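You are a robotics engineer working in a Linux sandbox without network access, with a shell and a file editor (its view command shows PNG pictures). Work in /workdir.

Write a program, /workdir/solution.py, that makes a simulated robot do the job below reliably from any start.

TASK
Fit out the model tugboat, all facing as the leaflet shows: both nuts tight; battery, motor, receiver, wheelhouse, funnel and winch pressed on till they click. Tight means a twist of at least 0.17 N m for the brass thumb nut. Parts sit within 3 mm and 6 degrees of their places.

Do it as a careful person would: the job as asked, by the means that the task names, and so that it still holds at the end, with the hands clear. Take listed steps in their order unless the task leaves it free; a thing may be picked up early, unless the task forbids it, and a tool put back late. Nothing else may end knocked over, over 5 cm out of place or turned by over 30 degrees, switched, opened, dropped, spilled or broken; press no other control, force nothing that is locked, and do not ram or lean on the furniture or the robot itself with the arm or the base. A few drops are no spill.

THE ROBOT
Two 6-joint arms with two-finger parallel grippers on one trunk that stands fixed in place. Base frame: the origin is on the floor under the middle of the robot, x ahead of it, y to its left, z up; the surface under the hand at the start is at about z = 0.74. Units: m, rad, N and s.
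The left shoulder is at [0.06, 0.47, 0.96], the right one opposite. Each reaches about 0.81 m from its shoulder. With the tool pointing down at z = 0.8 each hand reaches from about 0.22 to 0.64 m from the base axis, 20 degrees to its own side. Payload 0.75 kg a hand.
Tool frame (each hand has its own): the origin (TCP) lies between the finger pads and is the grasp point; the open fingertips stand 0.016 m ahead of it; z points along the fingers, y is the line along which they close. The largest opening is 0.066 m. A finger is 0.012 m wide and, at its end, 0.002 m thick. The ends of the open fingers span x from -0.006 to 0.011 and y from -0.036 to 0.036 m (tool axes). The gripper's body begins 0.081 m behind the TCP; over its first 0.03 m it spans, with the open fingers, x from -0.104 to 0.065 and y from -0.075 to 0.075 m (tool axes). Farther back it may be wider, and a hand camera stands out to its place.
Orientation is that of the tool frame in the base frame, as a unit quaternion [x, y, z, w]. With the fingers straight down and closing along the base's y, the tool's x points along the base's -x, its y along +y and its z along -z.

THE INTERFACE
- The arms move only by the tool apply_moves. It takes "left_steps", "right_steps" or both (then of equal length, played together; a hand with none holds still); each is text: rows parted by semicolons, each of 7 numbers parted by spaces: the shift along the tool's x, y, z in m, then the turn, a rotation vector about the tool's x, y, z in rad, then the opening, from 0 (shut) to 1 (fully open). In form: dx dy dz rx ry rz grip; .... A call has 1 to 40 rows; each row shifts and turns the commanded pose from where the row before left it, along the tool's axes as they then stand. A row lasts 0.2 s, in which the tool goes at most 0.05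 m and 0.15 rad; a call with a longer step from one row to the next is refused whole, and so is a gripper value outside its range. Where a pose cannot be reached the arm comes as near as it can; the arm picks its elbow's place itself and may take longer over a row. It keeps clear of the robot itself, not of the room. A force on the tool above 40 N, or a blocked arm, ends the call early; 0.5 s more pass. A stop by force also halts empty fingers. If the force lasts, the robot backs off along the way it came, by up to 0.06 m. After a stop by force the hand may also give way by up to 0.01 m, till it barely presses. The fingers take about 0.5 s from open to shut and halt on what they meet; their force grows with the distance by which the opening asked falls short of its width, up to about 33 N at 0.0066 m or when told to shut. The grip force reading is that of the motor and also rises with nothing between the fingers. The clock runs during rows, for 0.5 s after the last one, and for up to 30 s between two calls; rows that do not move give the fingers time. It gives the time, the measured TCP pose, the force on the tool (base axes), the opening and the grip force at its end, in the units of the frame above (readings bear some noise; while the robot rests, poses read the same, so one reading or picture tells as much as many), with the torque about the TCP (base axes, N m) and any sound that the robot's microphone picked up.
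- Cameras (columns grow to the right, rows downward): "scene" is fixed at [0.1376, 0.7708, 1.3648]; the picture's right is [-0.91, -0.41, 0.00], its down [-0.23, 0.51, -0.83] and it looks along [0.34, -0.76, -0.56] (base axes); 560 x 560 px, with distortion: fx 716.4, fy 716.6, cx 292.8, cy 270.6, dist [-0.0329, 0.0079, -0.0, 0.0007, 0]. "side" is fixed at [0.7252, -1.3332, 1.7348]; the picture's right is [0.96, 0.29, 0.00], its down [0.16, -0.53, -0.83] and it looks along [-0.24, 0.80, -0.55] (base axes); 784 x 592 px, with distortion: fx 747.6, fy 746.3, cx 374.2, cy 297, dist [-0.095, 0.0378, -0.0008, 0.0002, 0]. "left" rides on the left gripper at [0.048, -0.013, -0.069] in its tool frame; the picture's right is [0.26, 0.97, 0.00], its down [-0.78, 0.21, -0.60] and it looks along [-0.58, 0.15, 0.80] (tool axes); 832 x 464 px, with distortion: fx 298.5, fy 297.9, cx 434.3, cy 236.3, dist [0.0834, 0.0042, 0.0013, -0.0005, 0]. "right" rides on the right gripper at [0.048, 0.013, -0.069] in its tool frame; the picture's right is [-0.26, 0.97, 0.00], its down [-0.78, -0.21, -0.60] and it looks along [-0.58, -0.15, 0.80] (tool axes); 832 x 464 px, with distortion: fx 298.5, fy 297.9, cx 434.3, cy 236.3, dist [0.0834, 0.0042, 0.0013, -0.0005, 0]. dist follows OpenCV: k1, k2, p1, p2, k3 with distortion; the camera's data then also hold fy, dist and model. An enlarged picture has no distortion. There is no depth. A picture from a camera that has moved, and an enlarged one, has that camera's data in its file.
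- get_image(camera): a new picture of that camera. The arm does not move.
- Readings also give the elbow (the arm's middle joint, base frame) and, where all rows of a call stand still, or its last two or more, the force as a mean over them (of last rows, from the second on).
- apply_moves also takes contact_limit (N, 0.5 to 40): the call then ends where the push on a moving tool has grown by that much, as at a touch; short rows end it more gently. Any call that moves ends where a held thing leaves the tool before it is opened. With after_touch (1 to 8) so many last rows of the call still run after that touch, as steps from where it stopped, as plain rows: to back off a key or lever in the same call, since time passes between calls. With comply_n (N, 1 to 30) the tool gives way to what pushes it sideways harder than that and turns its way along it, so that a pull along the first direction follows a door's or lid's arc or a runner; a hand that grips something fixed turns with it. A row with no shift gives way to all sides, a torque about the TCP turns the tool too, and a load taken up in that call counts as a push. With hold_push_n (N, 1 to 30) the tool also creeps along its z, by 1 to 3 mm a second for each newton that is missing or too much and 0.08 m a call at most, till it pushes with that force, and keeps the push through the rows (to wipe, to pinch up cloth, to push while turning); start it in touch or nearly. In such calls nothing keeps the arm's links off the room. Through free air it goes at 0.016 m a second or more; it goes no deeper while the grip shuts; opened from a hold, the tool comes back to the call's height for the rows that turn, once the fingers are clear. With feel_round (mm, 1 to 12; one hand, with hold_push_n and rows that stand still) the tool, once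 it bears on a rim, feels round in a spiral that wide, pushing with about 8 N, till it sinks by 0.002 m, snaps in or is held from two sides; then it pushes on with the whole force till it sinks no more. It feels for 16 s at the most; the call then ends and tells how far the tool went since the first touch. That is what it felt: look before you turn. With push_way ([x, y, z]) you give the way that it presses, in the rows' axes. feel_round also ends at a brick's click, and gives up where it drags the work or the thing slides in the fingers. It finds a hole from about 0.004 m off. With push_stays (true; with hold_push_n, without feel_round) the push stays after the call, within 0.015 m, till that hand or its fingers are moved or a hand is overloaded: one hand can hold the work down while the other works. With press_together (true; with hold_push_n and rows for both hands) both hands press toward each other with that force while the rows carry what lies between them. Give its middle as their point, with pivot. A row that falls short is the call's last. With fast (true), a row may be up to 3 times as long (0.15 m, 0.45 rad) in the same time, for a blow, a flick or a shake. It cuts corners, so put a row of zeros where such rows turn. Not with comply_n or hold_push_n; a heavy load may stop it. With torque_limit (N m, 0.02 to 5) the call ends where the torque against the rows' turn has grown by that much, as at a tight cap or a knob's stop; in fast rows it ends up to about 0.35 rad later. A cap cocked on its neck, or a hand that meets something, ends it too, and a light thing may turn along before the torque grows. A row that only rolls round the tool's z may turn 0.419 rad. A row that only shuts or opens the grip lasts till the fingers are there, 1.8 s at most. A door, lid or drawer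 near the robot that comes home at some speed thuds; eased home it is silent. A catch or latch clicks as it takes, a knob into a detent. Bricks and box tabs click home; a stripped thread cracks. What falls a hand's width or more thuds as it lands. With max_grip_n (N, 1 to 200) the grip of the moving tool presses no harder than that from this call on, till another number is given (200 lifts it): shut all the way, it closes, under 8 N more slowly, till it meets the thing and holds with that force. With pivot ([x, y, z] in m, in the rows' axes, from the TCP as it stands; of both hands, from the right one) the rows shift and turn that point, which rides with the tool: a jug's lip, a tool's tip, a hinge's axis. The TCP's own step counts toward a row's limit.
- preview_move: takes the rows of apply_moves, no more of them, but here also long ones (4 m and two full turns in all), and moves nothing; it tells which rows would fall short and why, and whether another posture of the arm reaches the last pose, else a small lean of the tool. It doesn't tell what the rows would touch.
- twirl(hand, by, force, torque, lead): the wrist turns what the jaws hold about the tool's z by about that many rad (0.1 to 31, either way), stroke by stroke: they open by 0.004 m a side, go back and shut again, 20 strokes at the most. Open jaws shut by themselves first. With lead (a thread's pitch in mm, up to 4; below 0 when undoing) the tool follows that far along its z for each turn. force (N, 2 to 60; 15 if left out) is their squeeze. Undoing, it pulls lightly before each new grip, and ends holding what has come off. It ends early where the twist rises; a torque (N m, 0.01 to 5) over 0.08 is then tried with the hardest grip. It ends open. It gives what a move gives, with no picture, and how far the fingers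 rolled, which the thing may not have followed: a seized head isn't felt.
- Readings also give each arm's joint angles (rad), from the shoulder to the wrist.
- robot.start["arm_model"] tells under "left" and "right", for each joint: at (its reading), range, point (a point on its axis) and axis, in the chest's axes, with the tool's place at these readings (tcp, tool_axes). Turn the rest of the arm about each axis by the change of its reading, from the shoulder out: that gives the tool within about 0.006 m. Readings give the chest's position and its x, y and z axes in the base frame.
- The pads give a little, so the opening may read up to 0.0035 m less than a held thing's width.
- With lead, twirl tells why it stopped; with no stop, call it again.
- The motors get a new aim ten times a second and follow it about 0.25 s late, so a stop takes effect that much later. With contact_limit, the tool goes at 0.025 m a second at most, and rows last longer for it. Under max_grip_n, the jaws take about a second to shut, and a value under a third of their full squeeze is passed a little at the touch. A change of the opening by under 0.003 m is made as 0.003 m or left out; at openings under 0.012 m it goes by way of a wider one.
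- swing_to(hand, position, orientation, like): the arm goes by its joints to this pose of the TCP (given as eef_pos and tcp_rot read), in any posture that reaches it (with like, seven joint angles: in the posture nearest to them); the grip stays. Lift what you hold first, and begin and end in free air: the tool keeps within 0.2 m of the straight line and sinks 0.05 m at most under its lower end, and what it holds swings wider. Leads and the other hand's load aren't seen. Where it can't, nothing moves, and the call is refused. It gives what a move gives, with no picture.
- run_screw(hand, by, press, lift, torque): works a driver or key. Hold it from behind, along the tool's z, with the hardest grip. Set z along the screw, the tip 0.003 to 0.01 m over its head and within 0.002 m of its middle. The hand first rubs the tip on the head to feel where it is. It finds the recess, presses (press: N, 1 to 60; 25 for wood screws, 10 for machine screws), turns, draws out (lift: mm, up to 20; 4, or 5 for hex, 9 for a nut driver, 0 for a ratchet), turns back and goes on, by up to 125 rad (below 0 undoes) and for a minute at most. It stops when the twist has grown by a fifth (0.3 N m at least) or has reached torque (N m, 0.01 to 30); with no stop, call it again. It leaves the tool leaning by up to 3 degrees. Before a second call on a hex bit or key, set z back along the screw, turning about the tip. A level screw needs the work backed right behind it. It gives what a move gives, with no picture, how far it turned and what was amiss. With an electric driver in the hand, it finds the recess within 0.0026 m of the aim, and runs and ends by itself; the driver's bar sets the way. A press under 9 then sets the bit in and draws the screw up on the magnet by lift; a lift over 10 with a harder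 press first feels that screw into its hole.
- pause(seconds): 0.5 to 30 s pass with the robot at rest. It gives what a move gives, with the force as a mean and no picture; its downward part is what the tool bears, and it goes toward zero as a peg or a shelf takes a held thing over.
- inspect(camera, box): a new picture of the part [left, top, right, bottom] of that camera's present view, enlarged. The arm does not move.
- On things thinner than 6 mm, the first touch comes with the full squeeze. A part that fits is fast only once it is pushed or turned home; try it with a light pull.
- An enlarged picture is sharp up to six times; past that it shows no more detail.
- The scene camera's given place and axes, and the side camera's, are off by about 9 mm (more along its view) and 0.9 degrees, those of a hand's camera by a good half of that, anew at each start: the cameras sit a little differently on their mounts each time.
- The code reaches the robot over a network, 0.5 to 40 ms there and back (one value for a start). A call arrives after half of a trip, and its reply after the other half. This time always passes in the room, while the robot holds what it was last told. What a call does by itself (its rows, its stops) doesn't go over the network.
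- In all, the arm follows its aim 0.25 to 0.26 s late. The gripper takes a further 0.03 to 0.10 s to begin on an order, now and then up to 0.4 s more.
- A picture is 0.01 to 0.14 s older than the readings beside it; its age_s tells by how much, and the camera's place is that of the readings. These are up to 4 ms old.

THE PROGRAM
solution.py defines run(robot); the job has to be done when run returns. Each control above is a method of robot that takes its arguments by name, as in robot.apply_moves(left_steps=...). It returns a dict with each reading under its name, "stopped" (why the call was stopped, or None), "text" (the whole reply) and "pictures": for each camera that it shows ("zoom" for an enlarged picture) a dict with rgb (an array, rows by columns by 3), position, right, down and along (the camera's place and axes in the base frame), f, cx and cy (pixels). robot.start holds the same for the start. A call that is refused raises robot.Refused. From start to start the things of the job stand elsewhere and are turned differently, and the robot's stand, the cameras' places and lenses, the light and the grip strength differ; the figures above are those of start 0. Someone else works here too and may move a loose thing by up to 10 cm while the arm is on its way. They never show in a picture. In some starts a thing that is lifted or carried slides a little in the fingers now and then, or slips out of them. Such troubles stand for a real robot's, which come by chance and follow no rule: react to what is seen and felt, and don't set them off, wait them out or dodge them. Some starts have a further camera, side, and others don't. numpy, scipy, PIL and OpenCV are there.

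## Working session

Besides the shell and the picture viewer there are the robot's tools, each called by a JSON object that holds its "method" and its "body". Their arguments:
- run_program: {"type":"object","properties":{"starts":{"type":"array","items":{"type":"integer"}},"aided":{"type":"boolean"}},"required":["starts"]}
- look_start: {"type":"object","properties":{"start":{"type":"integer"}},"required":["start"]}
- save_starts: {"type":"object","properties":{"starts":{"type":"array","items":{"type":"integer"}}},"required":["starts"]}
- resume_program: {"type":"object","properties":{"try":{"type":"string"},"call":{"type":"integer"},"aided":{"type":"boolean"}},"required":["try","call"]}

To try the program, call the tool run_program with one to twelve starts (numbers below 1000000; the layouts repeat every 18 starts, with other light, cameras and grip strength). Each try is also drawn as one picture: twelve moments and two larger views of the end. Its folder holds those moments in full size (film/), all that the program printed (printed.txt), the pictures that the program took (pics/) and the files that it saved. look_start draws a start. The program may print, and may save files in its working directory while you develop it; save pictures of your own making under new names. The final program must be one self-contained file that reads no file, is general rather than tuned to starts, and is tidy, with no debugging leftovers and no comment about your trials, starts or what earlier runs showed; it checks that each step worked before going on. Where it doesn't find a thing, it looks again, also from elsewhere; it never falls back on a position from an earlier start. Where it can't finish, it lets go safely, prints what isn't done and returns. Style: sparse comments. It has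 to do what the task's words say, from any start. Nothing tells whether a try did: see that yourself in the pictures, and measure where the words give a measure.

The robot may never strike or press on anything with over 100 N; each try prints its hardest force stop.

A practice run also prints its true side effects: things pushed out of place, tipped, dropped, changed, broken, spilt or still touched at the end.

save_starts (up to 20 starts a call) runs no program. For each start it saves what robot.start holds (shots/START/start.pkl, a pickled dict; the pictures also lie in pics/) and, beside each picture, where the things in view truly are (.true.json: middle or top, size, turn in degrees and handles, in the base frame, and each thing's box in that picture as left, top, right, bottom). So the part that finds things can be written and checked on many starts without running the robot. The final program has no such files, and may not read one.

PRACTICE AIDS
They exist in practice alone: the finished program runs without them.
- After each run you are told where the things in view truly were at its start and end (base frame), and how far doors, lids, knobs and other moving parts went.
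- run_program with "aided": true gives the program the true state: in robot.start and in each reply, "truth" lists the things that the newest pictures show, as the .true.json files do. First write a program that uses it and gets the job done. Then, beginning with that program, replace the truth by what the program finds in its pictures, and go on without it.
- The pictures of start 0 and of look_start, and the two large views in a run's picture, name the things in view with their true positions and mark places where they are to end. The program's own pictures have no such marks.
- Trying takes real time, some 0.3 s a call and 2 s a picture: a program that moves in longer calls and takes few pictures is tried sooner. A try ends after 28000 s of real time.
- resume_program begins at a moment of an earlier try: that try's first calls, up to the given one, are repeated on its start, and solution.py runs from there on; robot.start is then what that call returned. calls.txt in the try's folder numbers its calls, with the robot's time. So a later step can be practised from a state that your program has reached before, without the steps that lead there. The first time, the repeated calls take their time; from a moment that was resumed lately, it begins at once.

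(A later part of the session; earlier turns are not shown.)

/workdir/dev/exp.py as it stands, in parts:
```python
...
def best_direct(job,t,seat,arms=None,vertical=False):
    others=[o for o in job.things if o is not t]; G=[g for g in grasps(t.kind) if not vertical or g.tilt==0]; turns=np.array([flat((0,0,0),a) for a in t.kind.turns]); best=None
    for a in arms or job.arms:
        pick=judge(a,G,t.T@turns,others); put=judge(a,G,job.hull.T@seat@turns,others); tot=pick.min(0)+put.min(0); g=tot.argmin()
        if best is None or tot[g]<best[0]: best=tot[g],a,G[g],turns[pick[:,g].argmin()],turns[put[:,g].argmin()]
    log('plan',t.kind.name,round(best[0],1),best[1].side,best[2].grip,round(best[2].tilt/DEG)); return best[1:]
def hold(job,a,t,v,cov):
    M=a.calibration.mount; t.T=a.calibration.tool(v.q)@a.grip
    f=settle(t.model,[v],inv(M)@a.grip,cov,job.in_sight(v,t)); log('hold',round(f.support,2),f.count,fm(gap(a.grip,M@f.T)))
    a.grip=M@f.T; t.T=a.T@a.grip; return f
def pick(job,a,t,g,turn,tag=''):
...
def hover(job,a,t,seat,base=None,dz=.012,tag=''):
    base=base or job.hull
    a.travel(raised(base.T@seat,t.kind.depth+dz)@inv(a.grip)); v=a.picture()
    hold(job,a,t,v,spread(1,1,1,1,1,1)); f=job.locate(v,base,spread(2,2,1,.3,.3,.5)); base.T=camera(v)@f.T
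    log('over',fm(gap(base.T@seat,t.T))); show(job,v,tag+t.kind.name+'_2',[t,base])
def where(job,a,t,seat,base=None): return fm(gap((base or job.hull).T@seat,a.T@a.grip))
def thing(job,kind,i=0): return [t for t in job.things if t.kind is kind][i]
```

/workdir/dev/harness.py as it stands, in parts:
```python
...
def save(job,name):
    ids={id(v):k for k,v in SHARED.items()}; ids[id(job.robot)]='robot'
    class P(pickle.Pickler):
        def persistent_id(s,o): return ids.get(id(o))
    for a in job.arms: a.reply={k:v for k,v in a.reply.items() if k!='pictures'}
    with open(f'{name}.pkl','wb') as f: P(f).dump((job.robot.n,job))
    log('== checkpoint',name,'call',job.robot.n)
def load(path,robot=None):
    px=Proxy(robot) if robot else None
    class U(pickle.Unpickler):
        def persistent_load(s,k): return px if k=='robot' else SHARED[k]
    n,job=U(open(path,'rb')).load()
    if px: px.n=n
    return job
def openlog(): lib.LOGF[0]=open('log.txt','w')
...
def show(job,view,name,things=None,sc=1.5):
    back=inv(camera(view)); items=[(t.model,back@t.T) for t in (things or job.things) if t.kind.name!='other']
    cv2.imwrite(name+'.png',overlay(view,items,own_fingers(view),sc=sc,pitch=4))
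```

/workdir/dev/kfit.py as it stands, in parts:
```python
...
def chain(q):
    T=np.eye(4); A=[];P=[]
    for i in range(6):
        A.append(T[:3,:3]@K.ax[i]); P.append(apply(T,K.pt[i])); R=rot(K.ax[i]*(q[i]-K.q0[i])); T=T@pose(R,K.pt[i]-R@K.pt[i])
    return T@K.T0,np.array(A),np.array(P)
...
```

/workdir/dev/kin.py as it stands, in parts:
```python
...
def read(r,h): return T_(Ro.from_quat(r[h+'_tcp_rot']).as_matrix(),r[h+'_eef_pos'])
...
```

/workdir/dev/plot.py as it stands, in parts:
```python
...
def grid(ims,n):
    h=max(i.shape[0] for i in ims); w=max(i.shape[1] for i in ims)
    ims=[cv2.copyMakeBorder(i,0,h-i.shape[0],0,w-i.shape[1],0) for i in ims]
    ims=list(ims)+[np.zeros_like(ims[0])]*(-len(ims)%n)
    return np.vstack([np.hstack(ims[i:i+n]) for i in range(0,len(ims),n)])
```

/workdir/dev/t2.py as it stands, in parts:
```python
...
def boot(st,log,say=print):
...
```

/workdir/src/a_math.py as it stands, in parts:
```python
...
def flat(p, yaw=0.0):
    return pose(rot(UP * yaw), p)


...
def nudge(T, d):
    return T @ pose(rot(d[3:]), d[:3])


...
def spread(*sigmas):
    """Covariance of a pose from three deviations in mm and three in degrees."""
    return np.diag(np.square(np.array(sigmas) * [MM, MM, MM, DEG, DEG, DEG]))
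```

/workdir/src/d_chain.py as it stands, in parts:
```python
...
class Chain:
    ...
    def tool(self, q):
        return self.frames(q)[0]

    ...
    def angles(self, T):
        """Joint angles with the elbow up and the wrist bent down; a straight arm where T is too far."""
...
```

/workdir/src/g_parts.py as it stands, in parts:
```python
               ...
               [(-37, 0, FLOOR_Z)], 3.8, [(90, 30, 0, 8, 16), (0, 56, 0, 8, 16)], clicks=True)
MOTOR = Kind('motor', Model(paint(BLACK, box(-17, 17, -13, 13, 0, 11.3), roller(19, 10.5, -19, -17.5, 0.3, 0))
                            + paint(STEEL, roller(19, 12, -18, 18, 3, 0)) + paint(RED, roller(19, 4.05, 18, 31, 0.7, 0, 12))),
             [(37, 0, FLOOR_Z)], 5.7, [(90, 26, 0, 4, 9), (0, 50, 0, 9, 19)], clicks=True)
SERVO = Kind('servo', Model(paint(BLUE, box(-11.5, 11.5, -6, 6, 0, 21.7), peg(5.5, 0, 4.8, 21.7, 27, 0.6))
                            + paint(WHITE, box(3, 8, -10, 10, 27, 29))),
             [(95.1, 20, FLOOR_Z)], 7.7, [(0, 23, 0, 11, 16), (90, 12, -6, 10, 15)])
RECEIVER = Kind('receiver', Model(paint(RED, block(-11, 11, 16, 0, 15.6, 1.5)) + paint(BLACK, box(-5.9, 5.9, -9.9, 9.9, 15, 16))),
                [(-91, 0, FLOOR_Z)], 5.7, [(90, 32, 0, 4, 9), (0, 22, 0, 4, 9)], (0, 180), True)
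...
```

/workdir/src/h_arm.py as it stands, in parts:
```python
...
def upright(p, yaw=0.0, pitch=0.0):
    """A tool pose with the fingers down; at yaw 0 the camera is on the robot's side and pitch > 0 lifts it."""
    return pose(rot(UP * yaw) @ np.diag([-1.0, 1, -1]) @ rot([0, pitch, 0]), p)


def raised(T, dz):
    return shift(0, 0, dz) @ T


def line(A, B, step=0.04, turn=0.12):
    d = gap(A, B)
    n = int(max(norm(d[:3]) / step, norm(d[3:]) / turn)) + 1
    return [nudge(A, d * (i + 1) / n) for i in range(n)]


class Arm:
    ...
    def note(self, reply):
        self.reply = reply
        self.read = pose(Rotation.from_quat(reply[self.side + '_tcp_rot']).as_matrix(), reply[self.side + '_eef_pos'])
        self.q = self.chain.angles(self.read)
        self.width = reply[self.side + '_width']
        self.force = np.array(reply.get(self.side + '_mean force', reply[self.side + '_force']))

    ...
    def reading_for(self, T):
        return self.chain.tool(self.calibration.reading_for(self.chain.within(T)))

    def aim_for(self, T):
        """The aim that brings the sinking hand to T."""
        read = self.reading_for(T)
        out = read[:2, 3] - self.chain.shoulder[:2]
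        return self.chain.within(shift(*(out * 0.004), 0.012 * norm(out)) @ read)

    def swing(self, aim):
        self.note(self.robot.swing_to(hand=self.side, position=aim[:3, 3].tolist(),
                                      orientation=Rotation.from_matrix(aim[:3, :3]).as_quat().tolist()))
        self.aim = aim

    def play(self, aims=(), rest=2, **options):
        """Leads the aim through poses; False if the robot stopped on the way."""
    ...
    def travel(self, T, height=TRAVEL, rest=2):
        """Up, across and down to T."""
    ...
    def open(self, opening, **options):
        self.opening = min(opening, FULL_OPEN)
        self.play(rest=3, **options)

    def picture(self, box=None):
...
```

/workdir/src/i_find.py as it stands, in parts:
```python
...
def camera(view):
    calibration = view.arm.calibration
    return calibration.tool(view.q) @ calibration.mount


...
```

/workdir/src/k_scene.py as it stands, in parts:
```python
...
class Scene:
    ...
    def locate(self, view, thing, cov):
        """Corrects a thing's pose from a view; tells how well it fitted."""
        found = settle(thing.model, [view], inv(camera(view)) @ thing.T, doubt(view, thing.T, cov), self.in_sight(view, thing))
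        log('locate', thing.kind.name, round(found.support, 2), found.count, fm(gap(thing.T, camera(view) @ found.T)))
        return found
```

```bash
cd /workdir && D=$(ls -d runs/* | tail -1); echo $D; cat $D/log.txt; cat $D/printed.txt; ls $D
```

```text
runs/012_start11
plan motor 1.1 left (90, 26, 0, 4, 9) 15
  #47 picture
locate motor 0.72 146 [-1.17 -1.51  0.44 -0.01  0.05  0.35]
steer [ 0.02 -1.16 -0.58  0.14  0.25  0.12]
steer [-2.3  -1.    2.83  0.22 -0.43  0.01]
steer [ 0.43  0.41 -1.3  -0.05  0.   -0.02]
steer [ 0.24  0.54  0.1  -0.16 -0.01 -0.04]
steer [ 0.52  0.8   0.07 -0.31  0.21  0.06]
shut 0.025 32.8 0.026000000000000002 [ 0.57  0.62  0.39 -0.12  0.48  0.19]
  #55 picture
lifted 0.025
hold 0.67 195 [-0.48 -0.91  0.23 -1.04  0.2  -0.22]
  #58 picture
hold 0.64 190 [-0.1   0.04 -0.12  0.05  0.15 -0.13]
locate hull 0.73 556 [-0.46 -1.33  0.    0.22 -0.16 -0.04]
over [ 1.28  0.79 18.72 -0.68  1.19 -0.2 ]
steer [-2.68 -0.2   6.92 -0.45 -0.28 -0.28]
steer [-2.76 -0.01  6.79  0.06  0.14  0.11]
steer [-2.7  -0.12  6.6   0.06  0.14  0.11]
steer [-2.89  0.17  6.44 -0.1  -0.02  0.09]
[-1.04 -0.08  1.72 -0.07  0.03 -0.11]
== checkpoint hover call 62
down [-1.01 -0.06  1.73  0.01 -0.06 -0.1 ] [-1.25  1.5  -1.14] 0.025
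down [-0.91 -0.06  1.62  0.01 -0.06 -0.1 ] [-1.74  2.19  0.33] 0.025
down [-0.44  0.6   1.63  0.25 -0.14 -0.07] [ 1.15 -0.39  1.84] 0.025
down [-0.34  0.59  1.53  0.25 -0.14 -0.07] [-0.95  1.79  5.29] 0.025
down [-0.2   0.81  1.13  0.33 -0.22 -0.06] [-0.5   1.72 10.52] 0.025
down [-0.07  0.77  1.04  0.26 -0.31 -0.15] [-1.99  3.46 11.26] 0.025
down [-0.17  0.88  1.14  0.26 -0.31 -0.15] [-3.29  5.53 12.5 ] 0.025
down [-0.1   0.98  1.05  0.25 -0.47 -0.15] [-5.13  7.03 14.16] 0.025
down [-0.03  1.1   0.95  0.33 -0.4  -0.14] [-5.05  7.7  16.79] 0.025
down [ 0.14  1.19  0.86  0.33 -0.56 -0.14] [-6.52  9.52 17.71] 0.025
down [ 0.34  1.28  0.76  0.33 -0.56 -0.14] [-7.83 11.15 18.85] 0.025
down [ 0.48  1.4   0.66  0.41 -0.64 -0.13] [-9.39 12.96 19.87] 0.025
down [ 1.14  1.52  0.28  0.56 -0.8  -0.11] [-9.47 12.83 21.59] 0.025
down [ 1.24  1.61  0.18  0.56 -0.8  -0.11] [-11.01  14.01  21.77] 0.025
  #77 apply_moves {} | None | heard: snap
down [ 1.48  1.39 -1.31  0.56 -0.96 -0.11] [-11.33  14.68  22.69] 0.025
down [ 1.79  1.47 -1.71  0.57 -0.98 -0.19] [-11.91  14.72  23.73] 0.025
  #79 picture
hold 0.67 194 [-1.12  0.02  1.48 -0.27  1.7   0.12]
locate hull 0.7 543 [ 1.3   1.17 -0.05  0.04  0.03  0.05]
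[-0.68  0.3  -0.18  0.27  0.69 -0.11]
calls.txt
end.png
film
film.png
hover.pkl
log.txt
motor_0.png
motor_1.png
motor_2.png
pics
printed.txt
solution.py
```

```bash
cd /workdir && cat > m.py <<'EOF'
import sys,cv2,glob; sys.path.insert(0,'dev')
from plot import grid
n=int(sys.argv[1]); sc=float(sys.argv[2]); fs=sys.argv[3:]
ims=[cv2.resize(cv2.imread(f),None,fx=sc,fy=sc,interpolation=cv2.INTER_AREA) for f in fs]
for im,f in zip(ims,fs): cv2.putText(im,f.split('/')[-1],(5,15),0,.5,(0,255,255))
cv2.imwrite('v/a.png',grid(ims,n))
EOF
python3 m.py 2 0.7 runs/012_start11/{motor_0,motor_1,motor_2,end}.png
```

```text
(no output)
```

View /workdir/v/a.png

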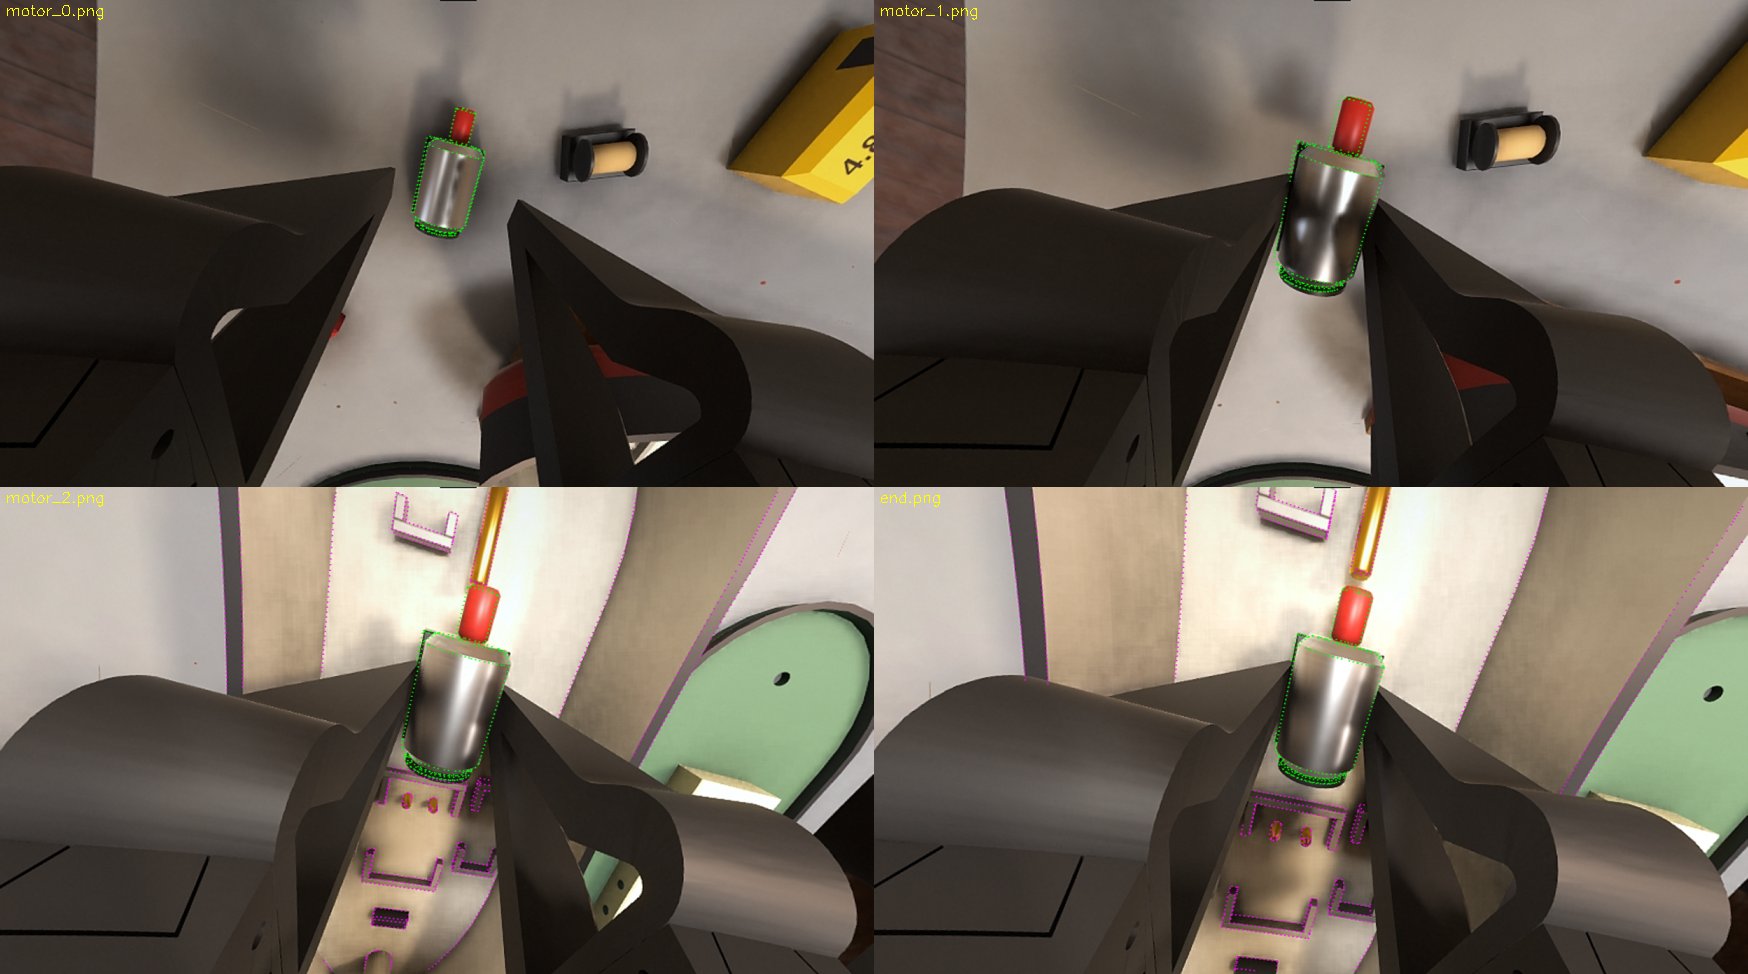

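```bash
cd /workdir && sed -i 's/roller(19, 10.5, -19, -17.5, 0.3, 0)/roller(19, 10.3, -21, -17.5, 0.6, 0)/; s/(0, 50, 0, 9, 19)/(0, 52, 0, 9, 19)/' src/g_parts.py && cat >> dev/exp.py <<'EOF'
def jerr(a): return np.round((a.q-a.chain.angles(a.aim))*1e3).astype(int)
def step(a,goal,dz,gain=.7,**k):
    """goal: tool pose whose height is ignored"""
    T=a.T; G=raised(goal,T[2,3]-goal[2,3]); G=raised(nudge(T,gap(T,G)*gain),dz)
    aimed=a.chain.angles(a.aim)+a.calibration.reading_for(G)-a.q
    return a.play([a.chain.tool(aimed)],**k)
def probe(job,a,t,seat,off,base=None,push=.012,verbose=False):
    base=base or job.hull; goal=base.T@seat@flat((off[0]*MM,off[1]*MM,0),off[2]*DEG)@inv(a.grip); h=lambda:where(job,a,t,seat,base)[2]*MM
    for i in range(12):
        left=h()-t.kind.depth
        if left<.0025: break
        step(a,goal,-min(.006,max(left*.4,.002)))
        if verbose: log('   ',where(job,a,t,seat,base),jerr(a),a.force)
    w0=where(job,a,t,seat,base)
    a.play(line(a.aim,raised(a.aim,-push-.003),.003)); log('probe',off,'before',w0,'after',where(job,a,t,seat,base),a.force)
def lift(job,a,t,seat,base=None,dz=.02):
    base=base or job.hull
    a.play(line(a.aim,a.aim_for(raised(base.T@seat,t.kind.depth+dz+.025)@inv(a.grip)),.015)); a.play(line(a.aim,raised(a.aim,-.025),.01)); v=a.picture()
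    hold(job,a,t,v,spread(1,1,1,2,2,2)); f=job.locate(v,base,spread(2,2,1,.3,.3,.5)); base.T=camera(v)@f.T; log('over',fm(gap(base.T@seat,t.T)))
EOF
cat > solution.py <<'EOF'
import sys; sys.path.insert(0,'/workdir/dev')
from exp import *
def run(robot):
    openlog(); job=load('/workdir/runs/011_start11/boot.pkl',robot)
    for kind,offs in((SERVO,((0,0,0),(1,0,0),(0,1.5,0),(-2,0,0))),(RECEIVER,((0,0,0),(1.5,0,0),(0,-2.5,0),(-2.5,0,0)))):
        t=thing(job,kind); a,g,turn,turn2=best_direct(job,t,kind.seats[0]); seat=kind.seats[0]@turn2
        pick(job,a,t,g,turn); hover(job,a,t,seat,dz=.02)
        for i,off in enumerate(offs):
            probe(job,a,t,seat,off,verbose=i==0)
            if i==3:
                save(job,kind.name)
                way=(a.read[:3,:3].T@-UP).tolist()
                a.play(rest=2,hold_push_n=6,feel_round=4,push_way=way); log('felt',where(job,a,t,seat),a.force,jerr(a))
            else: lift(job,a,t,seat)
        a.open(g.opening); a.play(line(a.aim,a.aim_for(raised(a.T,.08)),.015)); t.T=job.hull.T@seat; v=a.picture(); job.locate(v,job.hull,spread(2,2,1,.3,.3,.5)); job.locate(v,t,spread(2,2,2,2,2,2)); show(job,v,kind.name+'_3',[t,job.hull])
EOF
```

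```text
(no output)
```

{"method": "resume_program", "body": {"try": "011_start11", "call": 44, "aided": true}}

```text
start 11: the program ran to its end; ended at 236 s after 85 calls; force stops 0; side effects: none; picture: runs/013_start11/film.png
truly, at the start (base frame, m): open tugboat hull middle [0.453, 0.032, 0.788], turned -86.0 degrees; green tugboat deck middle [0.288, 0.078, 0.754], turned -88.0 degrees; blue rudder servo middle [0.279, -0.219, 0.754], turned 12.0 degrees; ballast bar middle [0.626, -0.293, 0.748], turned -156.0 degrees; ballast bar middle [0.421, -0.233, 0.748], turned 50.0 degrees; yellow battery pack middle [0.61, 0.107, 0.754], turned 1.0 degrees; drive motor middle [0.53, 0.244, 0.755], turned 10.0 degrees; red radio receiver middle [0.426, 0.281, 0.748], turned 156.0 degrees; brass thumb nut middle [0.355, -0.229, 0.748], turned 143.0 degrees; brass thumb nut middle [0.485, -0.277, 0.748], turned -141.0 degrees; white wheelhouse middle [0.306, 0.348, 0.762], turned -83.0 degrees; orange funnel middle [0.559, -0.138, 0.761], turned 176.0 degrees; towing winch middle [0.562, 0.184, 0.753], turned -150.0 degrees; capstan drum middle [0.443, -0.39, 0.778], turned -90.0 degrees
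truly, at the end (base frame, m): open tugboat hull middle [0.446, 0.034, 0.788], turned -87.0 degrees; green tugboat deck middle [0.288, 0.078, 0.754], turned -88.0 degrees; blue rudder servo middle [0.471, -0.065, 0.792], turned -88.0 degrees; ballast bar middle [0.626, -0.293, 0.748], turned -156.0 degrees; ballast bar middle [0.421, -0.233, 0.748], turned 50.0 degrees; yellow battery pack middle [0.61, 0.107, 0.754], turned 1.0 degrees; drive motor middle [0.53, 0.244, 0.755], turned 10.0 degrees; red radio receiver middle [0.442, 0.12, 0.787], turned 93.0 degrees; brass thumb nut middle [0.355, -0.229, 0.748], turned 143.0 degrees; brass thumb nut middle [0.485, -0.277, 0.748], turned -141.0 degrees; white wheelhouse middle [0.306, 0.348, 0.762], turned -83.0 degrees; orange funnel middle [0.559, -0.138, 0.761], turned 176.0 degrees; towing winch middle [0.562, 0.184, 0.753], turned -150.0 degrees; brass crown nut middle [0.313, -0.58, 0.748], turned 90.0 degrees; capstan drum middle [0.443, -0.39, 0.778], turned -90.0 degrees; planked capstan base middle [0.453, -0.55, 0.798], turned -90.0 degrees
```

```bash
cd /workdir && D=$(ls -d runs/* | tail -1); echo $D; grep -v picture $D/log.txt; cat $D/printed.txt
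```

```text
runs/013_start11
plan servo 2.0 right (90, 12, -6, 10, 15) -5
locate servo 0.6 92 [-0.56 -1.3   0.02  0.08 -0.01 -0.06]
steer [ 0.15 -0.04  0.59 -0.05 -0.15  0.17]
steer [-0.12 -0.6  -1.01 -0.02 -0.28  0.14]
steer [-0.88  0.44  1.25 -0.2   0.38 -0.09]
steer [-2.24 -0.07  2.18 -0.05 -0.07 -0.33]
shut 0.0108 32.9 0.012 [-2.12 -0.14  2.27  0.08 -0.17 -0.45]
lifted 0.0108
hold 0.61 130 [ 0.78  0.5  -0.03  0.33  0.65 -0.01]
hold 0.58 123 [ 0.34 -0.03  0.35  0.11  0.07 -0.05]
locate hull 0.65 602 [ 0.01 -0.82  0.89  0.22  0.01 -0.17]
over [ 1.04  2.78 29.76 -0.77 -0.76  0.25]
    [ 4.74 -2.26  7.93 -1.28 -1.06 -0.01] [-4 37 -5 -3  9 -4] [ 4.71  4.12 -0.45]
probe (0, 0, 0) before [ 4.74 -2.26  7.93 -1.28 -1.06 -0.01] after [ 2.63 -0.26  7.67 -0.38 -0.37 -0.36] [1.82 0.39 9.48]
hold 0.57 122 [ 0.12 -0.01  0.32 -0.05  0.19 -0.05]
locate hull 0.63 604 [-0.37  0.14  0.3   0.07  0.05  0.02]
over [ 1.73  0.9  29.13 -0.82 -0.55 -0.3 ]
probe (1, 0, 0) before [ 1.65 -1.84  8.3  -0.48 -0.4   0.22] after [-1.37  1.08  7.91  0.45  0.46  0.19] [ 1.69  1.37 11.19]
hold 0.56 120 [ 0.13 -0.1   0.46  0.11  0.28  0.33]
locate hull 0.66 598 [ 0.25  0.53  0.09  0.02 -0.    0.01]
over [ 0.11 -0.83 29.08 -0.48 -0.2   0.02]
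probe (0, 1.5, 0) before [ 0.19  0.29  9.67 -0.07 -0.13  0.2 ] after [-1.34  1.91  1.82  0.35  0.1   0.2 ] [ 0.31  0.64 10.52]
hold 0.56 127 [ 0.05 -0.08  0.17 -0.17  0.13  0.04]
locate hull 0.65 605 [ 2.11 -2.69 -0.06 -0.   -0.08 -0.95]
over [-1.35  2.53 25.07 -1.31 -0.78  1.02]
probe (-2, 0, 0) before [ 1.15 -0.38  8.66 -1.09 -0.7   0.49] after [-1.88  2.49  6.27 -0.09  0.08  0.39] [ 0.43 -0.52  0.55]
== checkpoint servo call 76
  #77 apply_moves {'hold_push_n': 6, 'feel_round': 4, 'push_way': [0.07500375078766543, -0.012136548675221799, 0.9971093929725244]} | None | the right tool went since the first touch: [-0.0014, 0.0017, -0.0001]
felt [-3.79  1.08  2.26  0.3  -0.59 -2.3 ] [-0.6  -1.81  6.9 ] [  8  25  -9 -15   4  57]
locate hull 0.73 564 [-1.81 -0.88  0.14  0.01 -0.05 -0.92]
locate servo 0.74 89 [-1.24 -1.93  0.56  0.62 -0.03 -0.68]
plan receiver 0.7 left (90, 32, 0, 4, 9) 5
locate receiver 0.71 137 [ 0.45  0.96  0.12 -0.    0.01  0.12]
steer [-0.97  0.52  1.1   0.24 -0.26 -0.17]
steer [-0.42  0.69  1.86  0.17 -0.01 -0.18]
steer [ 0.56  0.02 -0.17 -0.16  0.17  0.28]
steer [-0.3   0.11 -1.25 -0.11 -0.19 -0.08]
steer [ 0.74  0.08  1.86 -0.15  0.17 -0.08]
shut 0.0312 32.5 0.032 [ 0.96 -0.9   1.97  0.07  0.12  0.04]
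lifted 0.0312
hold 0.7 177 [-0.17  0.12  0.12  0.7   0.25  0.19]
hold 0.64 170 [-0.22 -0.14 -2.12 -0.17  0.02 -0.04]
locate hull 0.72 598 [-1.26 -0.81 -0.95 -0.18  0.14 -0.85]
over [ 0.92 -0.67 27.47 -0.23  0.22  0.8 ]
    [ 0.61 -0.23 22.57 -0.16  0.29  0.39] [-2  5 -2  2  8 -4] [ 1.13 -0.77  0.94]
    [ 0.71 -1.33 16.26 -0.19 -0.03 -0.18] [-3  4  2 -1  6  0] [ 0.65 -0.52  0.99]
    [ 0.77 -0.81 11.05 -0.11 -0.11 -0.18] [-3  5  3 -2  3  3] [ 0.78 -0.89  1.03]
    [ 0.32 -0.25  9.06  0.06  0.05 -0.02] [-5  5  2  0  3  0] [ 0.58 -0.3   0.91]
    [ 0.04  0.06  7.06  0.06  0.05 -0.02] [-5  5  2  1  3  0] [ 0.39 -0.19  1.27]
probe (0, 0, 0) before [ 0.04  0.06  7.06  0.06  0.05 -0.02] after [ 0.14  0.63  5.74  0.31 -0.19  0.13] [-6.84  5.18 22.64]
hold 0.65 169 [ 0.1   0.06 -0.5   0.01  0.29 -0.03]
locate hull 0.72 580 [-0.05 -0.03 -0.32 -0.06  0.02 -0.03]
over [ 0.34  0.96 28.67 -0.44  0.89 -0.33]
probe (1.5, 0, 0) before [ 1.19 -0.29  7.52 -0.12 -0.25  0.07] after [ 3.08  2.3   6.3   0.53 -0.58  0.21] [-4.48  3.74 19.63]
hold 0.68 169 [ 0.1   0.03 -0.12  0.09 -0.14  0.03]
locate hull 0.73 581 [-0.06  0.13  0.07  0.01 -0.02 -0.  ]
over [ 0.44 -0.11 29.08 -0.28  0.36 -0.21]
probe (0, -2.5, 0) before [-0.6  -3.19  6.77 -0.19  0.11  0.11] after [ 2.13 -0.61  5.84  0.54 -0.62  0.49] [-4.28  4.17 19.91]
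hold 0.68 169 [-0.01 -0.   -0.   -0.04  0.05  0.  ]
locate hull 0.73 588 [ 0.2  -0.11  0.06 -0.01  0.02 -0.01]
over [ 0.56  0.63 30.39 -0.39  0.31 -0.12]
probe (-2.5, 0, 0) before [-3.44 -1.22  7.78 -0.22  0.31  0.04] after [-0.05 -0.08  0.96  0.42 -0.34 -0.06] [-1.13  0.25 14.14]
== checkpoint receiver call 125
  #126 apply_moves {'hold_push_n': 6, 'feel_round': 4, 'push_way': [-0.0791149460339044, -0.0013997690381087127, 0.9968645173546363]} | None | the left tool went since the first touch: [-0.0049, 0.0017, 0.0002]
felt [-2.27 -5.01  1.19  0.19  0.39  0.1 ] [-0.89  1.03  7.23] [-12 -13  14   5  14 -14]
locate hull 0.76 760 [-2.05 -3.14  0.05  0.06  0.    1.1 ]
locate receiver 0.78 117 [-1.67 -4.38  0.74  0.77 -0.89  1.16]
```

```bash
cd /workdir && cat > solution.py <<'EOF'
import sys; sys.path.insert(0,'/workdir/dev')
from exp import *
def run(robot):
    openlog(); job=load('/workdir/runs/011_start11/boot.pkl',robot); a=job.arms[1]; c=a.chain
    def rep(tag): log('%-10s'%tag,'z %.1f'%((a.read[2,3]-z0)*1e3),'aim %.1f'%((a.aim[2,3]-z0)*1e3),jerr(a),a.force,a.reply['right_joint angles'][1:4:2])
    for r in(.45,.52,.57):
        z0=.86; T=upright((.06+r*np.cos(.3),-.47+r*np.sin(.3),z0),.3); log('r',r)
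        for mode in range(4):
            a.travel(T); rep('travel')
            if mode==0:
                a.note(job.robot.pause(seconds=3)); rep('pause')
                for i in range(4): a.play([raised(a.aim,-.002)]); rep('-2')
            if mode==1:
                for i in range(3): a.play([raised(a.aim,-.006)]); rep('-6')
            if mode==2:
                for i in range(2): a.play(line(a.aim,raised(a.aim,-.009),.001)); rep('-9 slow')
            if mode==3:
                a.picture(); sum(i*i for i in range(20000000)); a.play(); rep('compute')
EOF
```

```text
(no output)
```

{"method": "resume_program", "body": {"try": "011_start11", "call": 44, "aided": true}}

```text
start 11: the program ran to its end; ended at 167 s after 48 calls; force stops 0; side effects: none; picture: runs/014_start11/film.png
truly, at the start (base frame, m): open tugboat hull middle [0.453, 0.032, 0.788], turned -86.0 degrees; green tugboat deck middle [0.288, 0.078, 0.754], turned -88.0 degrees; blue rudder servo middle [0.279, -0.219, 0.754], turned 12.0 degrees; ballast bar middle [0.626, -0.293, 0.748], turned -156.0 degrees; ballast bar middle [0.421, -0.233, 0.748], turned 50.0 degrees; yellow battery pack middle [0.61, 0.107, 0.754], turned 1.0 degrees; drive motor middle [0.53, 0.244, 0.755], turned 10.0 degrees; red radio receiver middle [0.426, 0.281, 0.748], turned 156.0 degrees; brass thumb nut middle [0.355, -0.229, 0.748], turned 143.0 degrees; brass thumb nut middle [0.485, -0.277, 0.748], turned -141.0 degrees; white wheelhouse middle [0.306, 0.348, 0.762], turned -83.0 degrees; orange funnel middle [0.559, -0.138, 0.761], turned 176.0 degrees; towing winch middle [0.562, 0.184, 0.753], turned -150.0 degrees; capstan drum middle [0.443, -0.39, 0.778],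 turned -90.0 degrees
truly, at the end (base frame, m): open tugboat hull middle [0.453, 0.032, 0.788], turned -86.0 degrees; green tugboat deck middle [0.288, 0.078, 0.754], turned -88.0 degrees; blue rudder servo middle [0.279, -0.219, 0.754], turned 12.0 degrees; ballast bar middle [0.626, -0.293, 0.748], turned -156.0 degrees; ballast bar middle [0.421, -0.233, 0.748], turned 50.0 degrees; yellow battery pack middle [0.61, 0.107, 0.754], turned 1.0 degrees; drive motor middle [0.53, 0.244, 0.755], turned 10.0 degrees; red radio receiver middle [0.426, 0.281, 0.748], turned 156.0 degrees; brass thumb nut middle [0.355, -0.229, 0.748], turned 143.0 degrees; brass thumb nut middle [0.485, -0.277, 0.748], turned -141.0 degrees; white wheelhouse middle [0.306, 0.348, 0.762], turned -83.0 degrees; orange funnel middle [0.559, -0.138, 0.761], turned 176.0 degrees; towing winch middle [0.562, 0.184, 0.753], turned -150.0 degrees; capstan drum middle [0.443, -0.39, 0.778], turned -90.0 degrees; capstan leaflet middle [0.762, -0.55, 0.873], turned -90.0 degrees; planked capstan base middle [0.453, -0.55, 0.798], turned -90.0 degrees
```

```bash
cd /workdir && D=$(ls -d runs/* | tail -1); echo $D; grep -v picture $D/log.txt; cat $D/printed.txt
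```

```text
runs/014_start11
r 0.45
travel     z 0.9 aim 3.8 [ 1  7  0  2  2 -2] [0.34 0.18 0.9 ] [0.466, 1.592]
pause      z 0.4 aim 3.8 [ 1  7  0  0  3 -1] [0.23 0.21 1.04] [0.468, 1.592]
-2         z -0.6 aim 1.8 [ 1  6  0  2  3 -2] [0.55 0.2  1.24] [0.468, 1.593]
-2         z -2.1 aim -0.2 [ 0  4  1  2  4 -3] [0.44 0.1  0.98] [0.469, 1.599]
-2         z -4.7 aim -2.2 [ 0  5  0  2  3 -3] [0.49 0.31 1.45] [0.475, 1.599]
-2         z -6.4 aim -4.2 [ 0  5  0  2  4 -3] [ 0.5  -0.24  1.22] [0.478, 1.6]
travel     z 0.9 aim 3.8 [ 1  4  5  1 -2 -2] [0.32 0.04 0.98] [0.464, 1.597]
-6         z -5.8 aim -2.2 [ 0  6  4  2 -1 -3] [0.38 0.35 1.3 ] [0.475, 1.602]
-6         z -11.2 aim -8.2 [ 1  4  4  1 -2 -2] [0.5  0.31 1.14] [0.483, 1.609]
-6         z -17.4 aim -14.2 [1 5 3 0 3 0] [0.65 0.35 1.13] [0.494, 1.614]
travel     z -0.2 aim 3.8 [ 1  9  0 -1  0  1] [ 0.27 -0.09  1.03] [0.469, 1.592]
-9 slow    z -8.2 aim -5.2 [ 1  7  0 -1  2  1] [0.19 0.   1.25] [0.48, 1.604]
-9 slow    z -17.5 aim -14.2 [1 7 1 0 3 0] [0.54 0.24 0.93] [0.496, 1.613]
travel     z 0.1 aim 3.8 [ 1  3  9 -1 -3  1] [ 0.24 -0.15  0.63] [0.463, 1.602]
compute    z -0.4 aim 3.8 [ 1  3 11 -1 -5  1] [ 0.5  -0.03  1.  ] [0.463, 1.604]
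r 0.52
travel     z 1.3 aim 4.4 [0 4 4 1 3 3] [0.33 0.2  1.19] [0.691, 1.192]
pause      z 0.4 aim 4.4 [0 5 5 1 3 3] [0.52 0.17 1.03] [0.691, 1.194]
-2         z -0.8 aim 2.4 [0 3 7 1 1 3] [0.3  0.34 1.13] [0.691, 1.197]
-2         z -2.5 aim 0.4 [-1  3  5  1  3  2] [0.68 0.09 1.24] [0.695, 1.199]
-2         z -5.1 aim -1.6 [-1  2  8  1 -2  3] [0.57 0.55 1.06] [0.698, 1.203]
-2         z -6.5 aim -3.6 [0 3 5 1 1 3] [ 0.45 -0.1   1.38] [0.7, 1.203]
travel     z 1.1 aim 4.4 [ 1  9 -6  1  5  6] [0.59 0.17 0.67] [0.696, 1.182]
-6         z -5.4 aim -1.6 [0 7 1 1 3 5] [0.63 0.32 1.24] [0.702, 1.197]
-6         z -11.0 aim -7.6 [0 6 0 1 2 6] [0.22 0.01 0.61] [0.709, 1.203]
-6         z -17.6 aim -13.6 [ 1  9 -3  1  4  6] [0.72 0.16 1.26] [0.719, 1.208]
travel     z 0.7 aim 4.4 [ 0  1 10  1 -1  3] [0.38 0.29 0.92] [0.688, 1.199]
-9 slow    z -10.6 aim -4.6 [0 7 8 2 1 3] [-1.72 -0.61  0.88] [0.705, 1.208]
-9 slow    z -19.4 aim -13.6 [1 9 4 0 2 5] [-0.82 -0.12  0.72] [0.721, 1.211]
travel     z -0.3 aim 4.4 [ 0  2 13  1 -4  3] [0.34 0.02 0.8 ] [0.689, 1.201]
compute    z -0.9 aim 4.4 [ 1  4 11  1 -3  4] [ 0.26 -0.01  0.98] [0.689, 1.201]
r 0.57
travel     z -0.7 aim 4.8 [ 1  0 18  1 -6  7] [0.86 0.52 0.55] [0.916, 0.775]
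pause      z -1.5 aim 4.8 [ 1  2 17  1 -5  7] [0.87 0.25 1.04] [0.918, 0.777]
-2         z -3.4 aim 2.8 [ 1  5 12  1  0  7] [-1.75 -0.78  0.57] [0.922, 0.777]
-2         z -7.8 aim 0.8 [ 1  8 13  2 -1  6] [-4.54 -1.64  0.26] [0.929, 0.777]
-2         z -8.0 aim -1.2 [1 9 6 1 0 7] [-0.08 -0.38  1.02] [0.929, 0.777]
-2         z -9.2 aim -3.2 [ 2 10  1  1  5  7] [-0.95 -0.19  0.73] [0.93, 0.777]
travel     z -11.3 aim 4.8 [  2  14  28   0 -11   7] [ 4.28  1.51 -0.38] [0.93, 0.784]
-6         z -12.4 aim -1.2 [ 2 10 19  1 -4  7] [3.23 0.92 0.51] [0.93, 0.787]
-6         z -14.5 aim -7.2 [ 1  6 14  1 -3  7] [-0.45 -0.08  0.63] [0.93, 0.794]
-6         z -17.2 aim -13.2 [ 2  0 14  0 -3  7] [0.74 0.42 1.25] [0.932, 0.801]
travel     z -6.4 aim 4.8 [ 1 15  9  2 -1  6] [2.68 0.51 0.38] [0.93, 0.768]
-9 slow    z -11.1 aim -4.2 [2 8 8 1 1 7] [1.45 0.44 0.83] [0.932, 0.782]
-9 slow    z -19.2 aim -13.2 [ 2  5 10  1 -1  7] [-1.04 -0.27  0.62] [0.935, 0.801]
travel     z -3.0 aim 4.8 [  2  -2  30   1 -16   7] [1.27 0.26 0.72] [0.916, 0.785]
compute    z -3.5 aim 4.8 [  2   0  29   1 -14   7] [0.81 0.05 1.1 ] [0.916, 0.785]
```

```bash
cd /workdir && cat >> dev/exp.py <<'EOF'
def push(a,n,rest=2,aims=(),**k):
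    ok=a.play(aims,rest=rest,hold_push_n=n,push_way=np.round(a.T[:3,:3].T@-UP,4).tolist(),**k); a.aim=raised(a.read,.002); return ok
def sink(job,a,t,seat,off,base=None,feel=4):
    base=base or job.hull; goal=base.T@seat@flat((off[0]*MM,off[1]*MM,0),off[2]*DEG)@inv(a.grip); w=lambda:where(job,a,t,seat,base)
    for i in range(12):
        left=w()[2]*MM-t.kind.depth
        if left<.003: break
        step(a,goal,-min(.006,max(left*.4,.002)))
    w0=w(); c=a.reply['clock']; push(a,3,rest=4); log('sink',off,'before',w0,'touch',w(),a.force,round(a.reply['clock']-c,1))
    if w()[2]*MM>t.kind.depth-.002:
        c=a.reply['clock']; push(a,5,feel_round=feel); log('   felt',w(),a.force,round(a.reply['clock']-c,1))
def lift(job,a,t,seat,base=None,dz=.02):
    base=base or job.hull
    a.play(line(a.aim,raised(a.aim,.055),.012)); log('   up',where(job,a,t,seat,base)); a.swing(a.aim_for(raised(base.T@seat,t.kind.depth+dz+.025)@inv(a.grip))); a.play(line(a.aim,raised(a.aim,-.025),.01)); v=a.picture()
    hold(job,a,t,v,spread(1,1,1,2,2,2)); f=job.locate(v,base,spread(2,2,1,.3,.3,.5)); base.T=camera(v)@f.T
EOF
cat > solution.py <<'EOF'
import sys; sys.path.insert(0,'/workdir/dev')
from exp import *
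def run(robot):
    openlog(); job=load('/workdir/runs/011_start11/boot.pkl',robot)
    for kind,offs in((RECEIVER,((0,0,0),(2,0,0),(0,-2.5,0),(-2,2,0),(1,1,3),(0,0,0))),(SERVO,((0,0,0),(2,0,0),(0,-2,0),(-1.5,1.5,0),(0,0,3),(0,0,0)))):
        t=thing(job,kind); a,g,turn,turn2=best_direct(job,t,kind.seats[0]); seat=kind.seats[0]@turn2
        pick(job,a,t,g,turn); hover(job,a,t,seat,dz=.02)
        for i,off in enumerate(offs):
            if i: lift(job,a,t,seat)
            sink(job,a,t,seat,off)
        if kind.clicks:
            for n in(10,15,20,25,30):
                push(a,n,rest=5); log('press',n,where(job,a,t,seat),a.force)
                if 'snap' in a.reply['text']: break
        a.open(g.opening); log('opened',where(job,a,t,seat),a.force); a.play(line(a.aim,raised(a.aim,.08),.015)); a.swing(a.aim); t.T=job.hull.T@seat; v=a.picture(); job.locate(v,job.hull,spread(2,2,1,.3,.3,.5)); job.locate(v,t,spread(2,2,2,2,2,2)); show(job,v,kind.name+'_3',[t,job.hull])
EOF
```

```text
(no output)
```

{"method": "resume_program", "body": {"try": "011_start11", "call": 44, "aided": true}}

```text
start 11: the program ran to its end; ended at 383 s after 150 calls; force stops 0; side effects: none; picture: runs/015_start11/film.png
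truly, at the start (base frame, m): open tugboat hull middle [0.453, 0.032, 0.788], turned -86.0 degrees; green tugboat deck middle [0.288, 0.078, 0.754], turned -88.0 degrees; blue rudder servo middle [0.279, -0.219, 0.754], turned 12.0 degrees; ballast bar middle [0.626, -0.293, 0.748], turned -156.0 degrees; ballast bar middle [0.421, -0.233, 0.748], turned 50.0 degrees; yellow battery pack middle [0.61, 0.107, 0.754], turned 1.0 degrees; drive motor middle [0.53, 0.244, 0.755], turned 10.0 degrees; red radio receiver middle [0.426, 0.281, 0.748], turned 156.0 degrees; brass thumb nut middle [0.355, -0.229, 0.748], turned 143.0 degrees; brass thumb nut middle [0.485, -0.277, 0.748], turned -141.0 degrees; white wheelhouse middle [0.306, 0.348, 0.762], turned -83.0 degrees; orange funnel middle [0.559, -0.138, 0.761], turned 176.0 degrees; towing winch middle [0.562, 0.184, 0.753], turned -150.0 degrees; capstan drum middle [0.443, -0.39, 0.778], turned -90.0 degrees
truly, at the end (base frame, m): open tugboat hull middle [0.427, 0.03, 0.788], turned -90.0 degrees; green tugboat deck middle [0.288, 0.078, 0.754], turned -88.0 degrees; blue rudder servo middle [0.447, -0.07, 0.792], turned -89.0 degrees; ballast bar middle [0.626, -0.293, 0.748], turned -156.0 degrees; ballast bar middle [0.421, -0.233, 0.748], turned 50.0 degrees; yellow battery pack middle [0.61, 0.107, 0.754], turned 1.0 degrees; drive motor middle [0.53, 0.244, 0.755], turned 10.0 degrees; red radio receiver middle [0.427, 0.117, 0.786], turned 90.0 degrees; brass thumb nut middle [0.355, -0.229, 0.748], turned 143.0 degrees; brass thumb nut middle [0.485, -0.277, 0.748], turned -141.0 degrees; white wheelhouse middle [0.306, 0.348, 0.762], turned -83.0 degrees; orange funnel middle [0.559, -0.138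, 0.761], turned 176.0 degrees; towing winch middle [0.562, 0.184, 0.753], turned -150.0 degrees; capstan drum middle [0.443, -0.39, 0.778], turned -90.0 degrees; tugboat leaflet middle [0.779, 0.05, 0.873], turned -88.0 degrees
```

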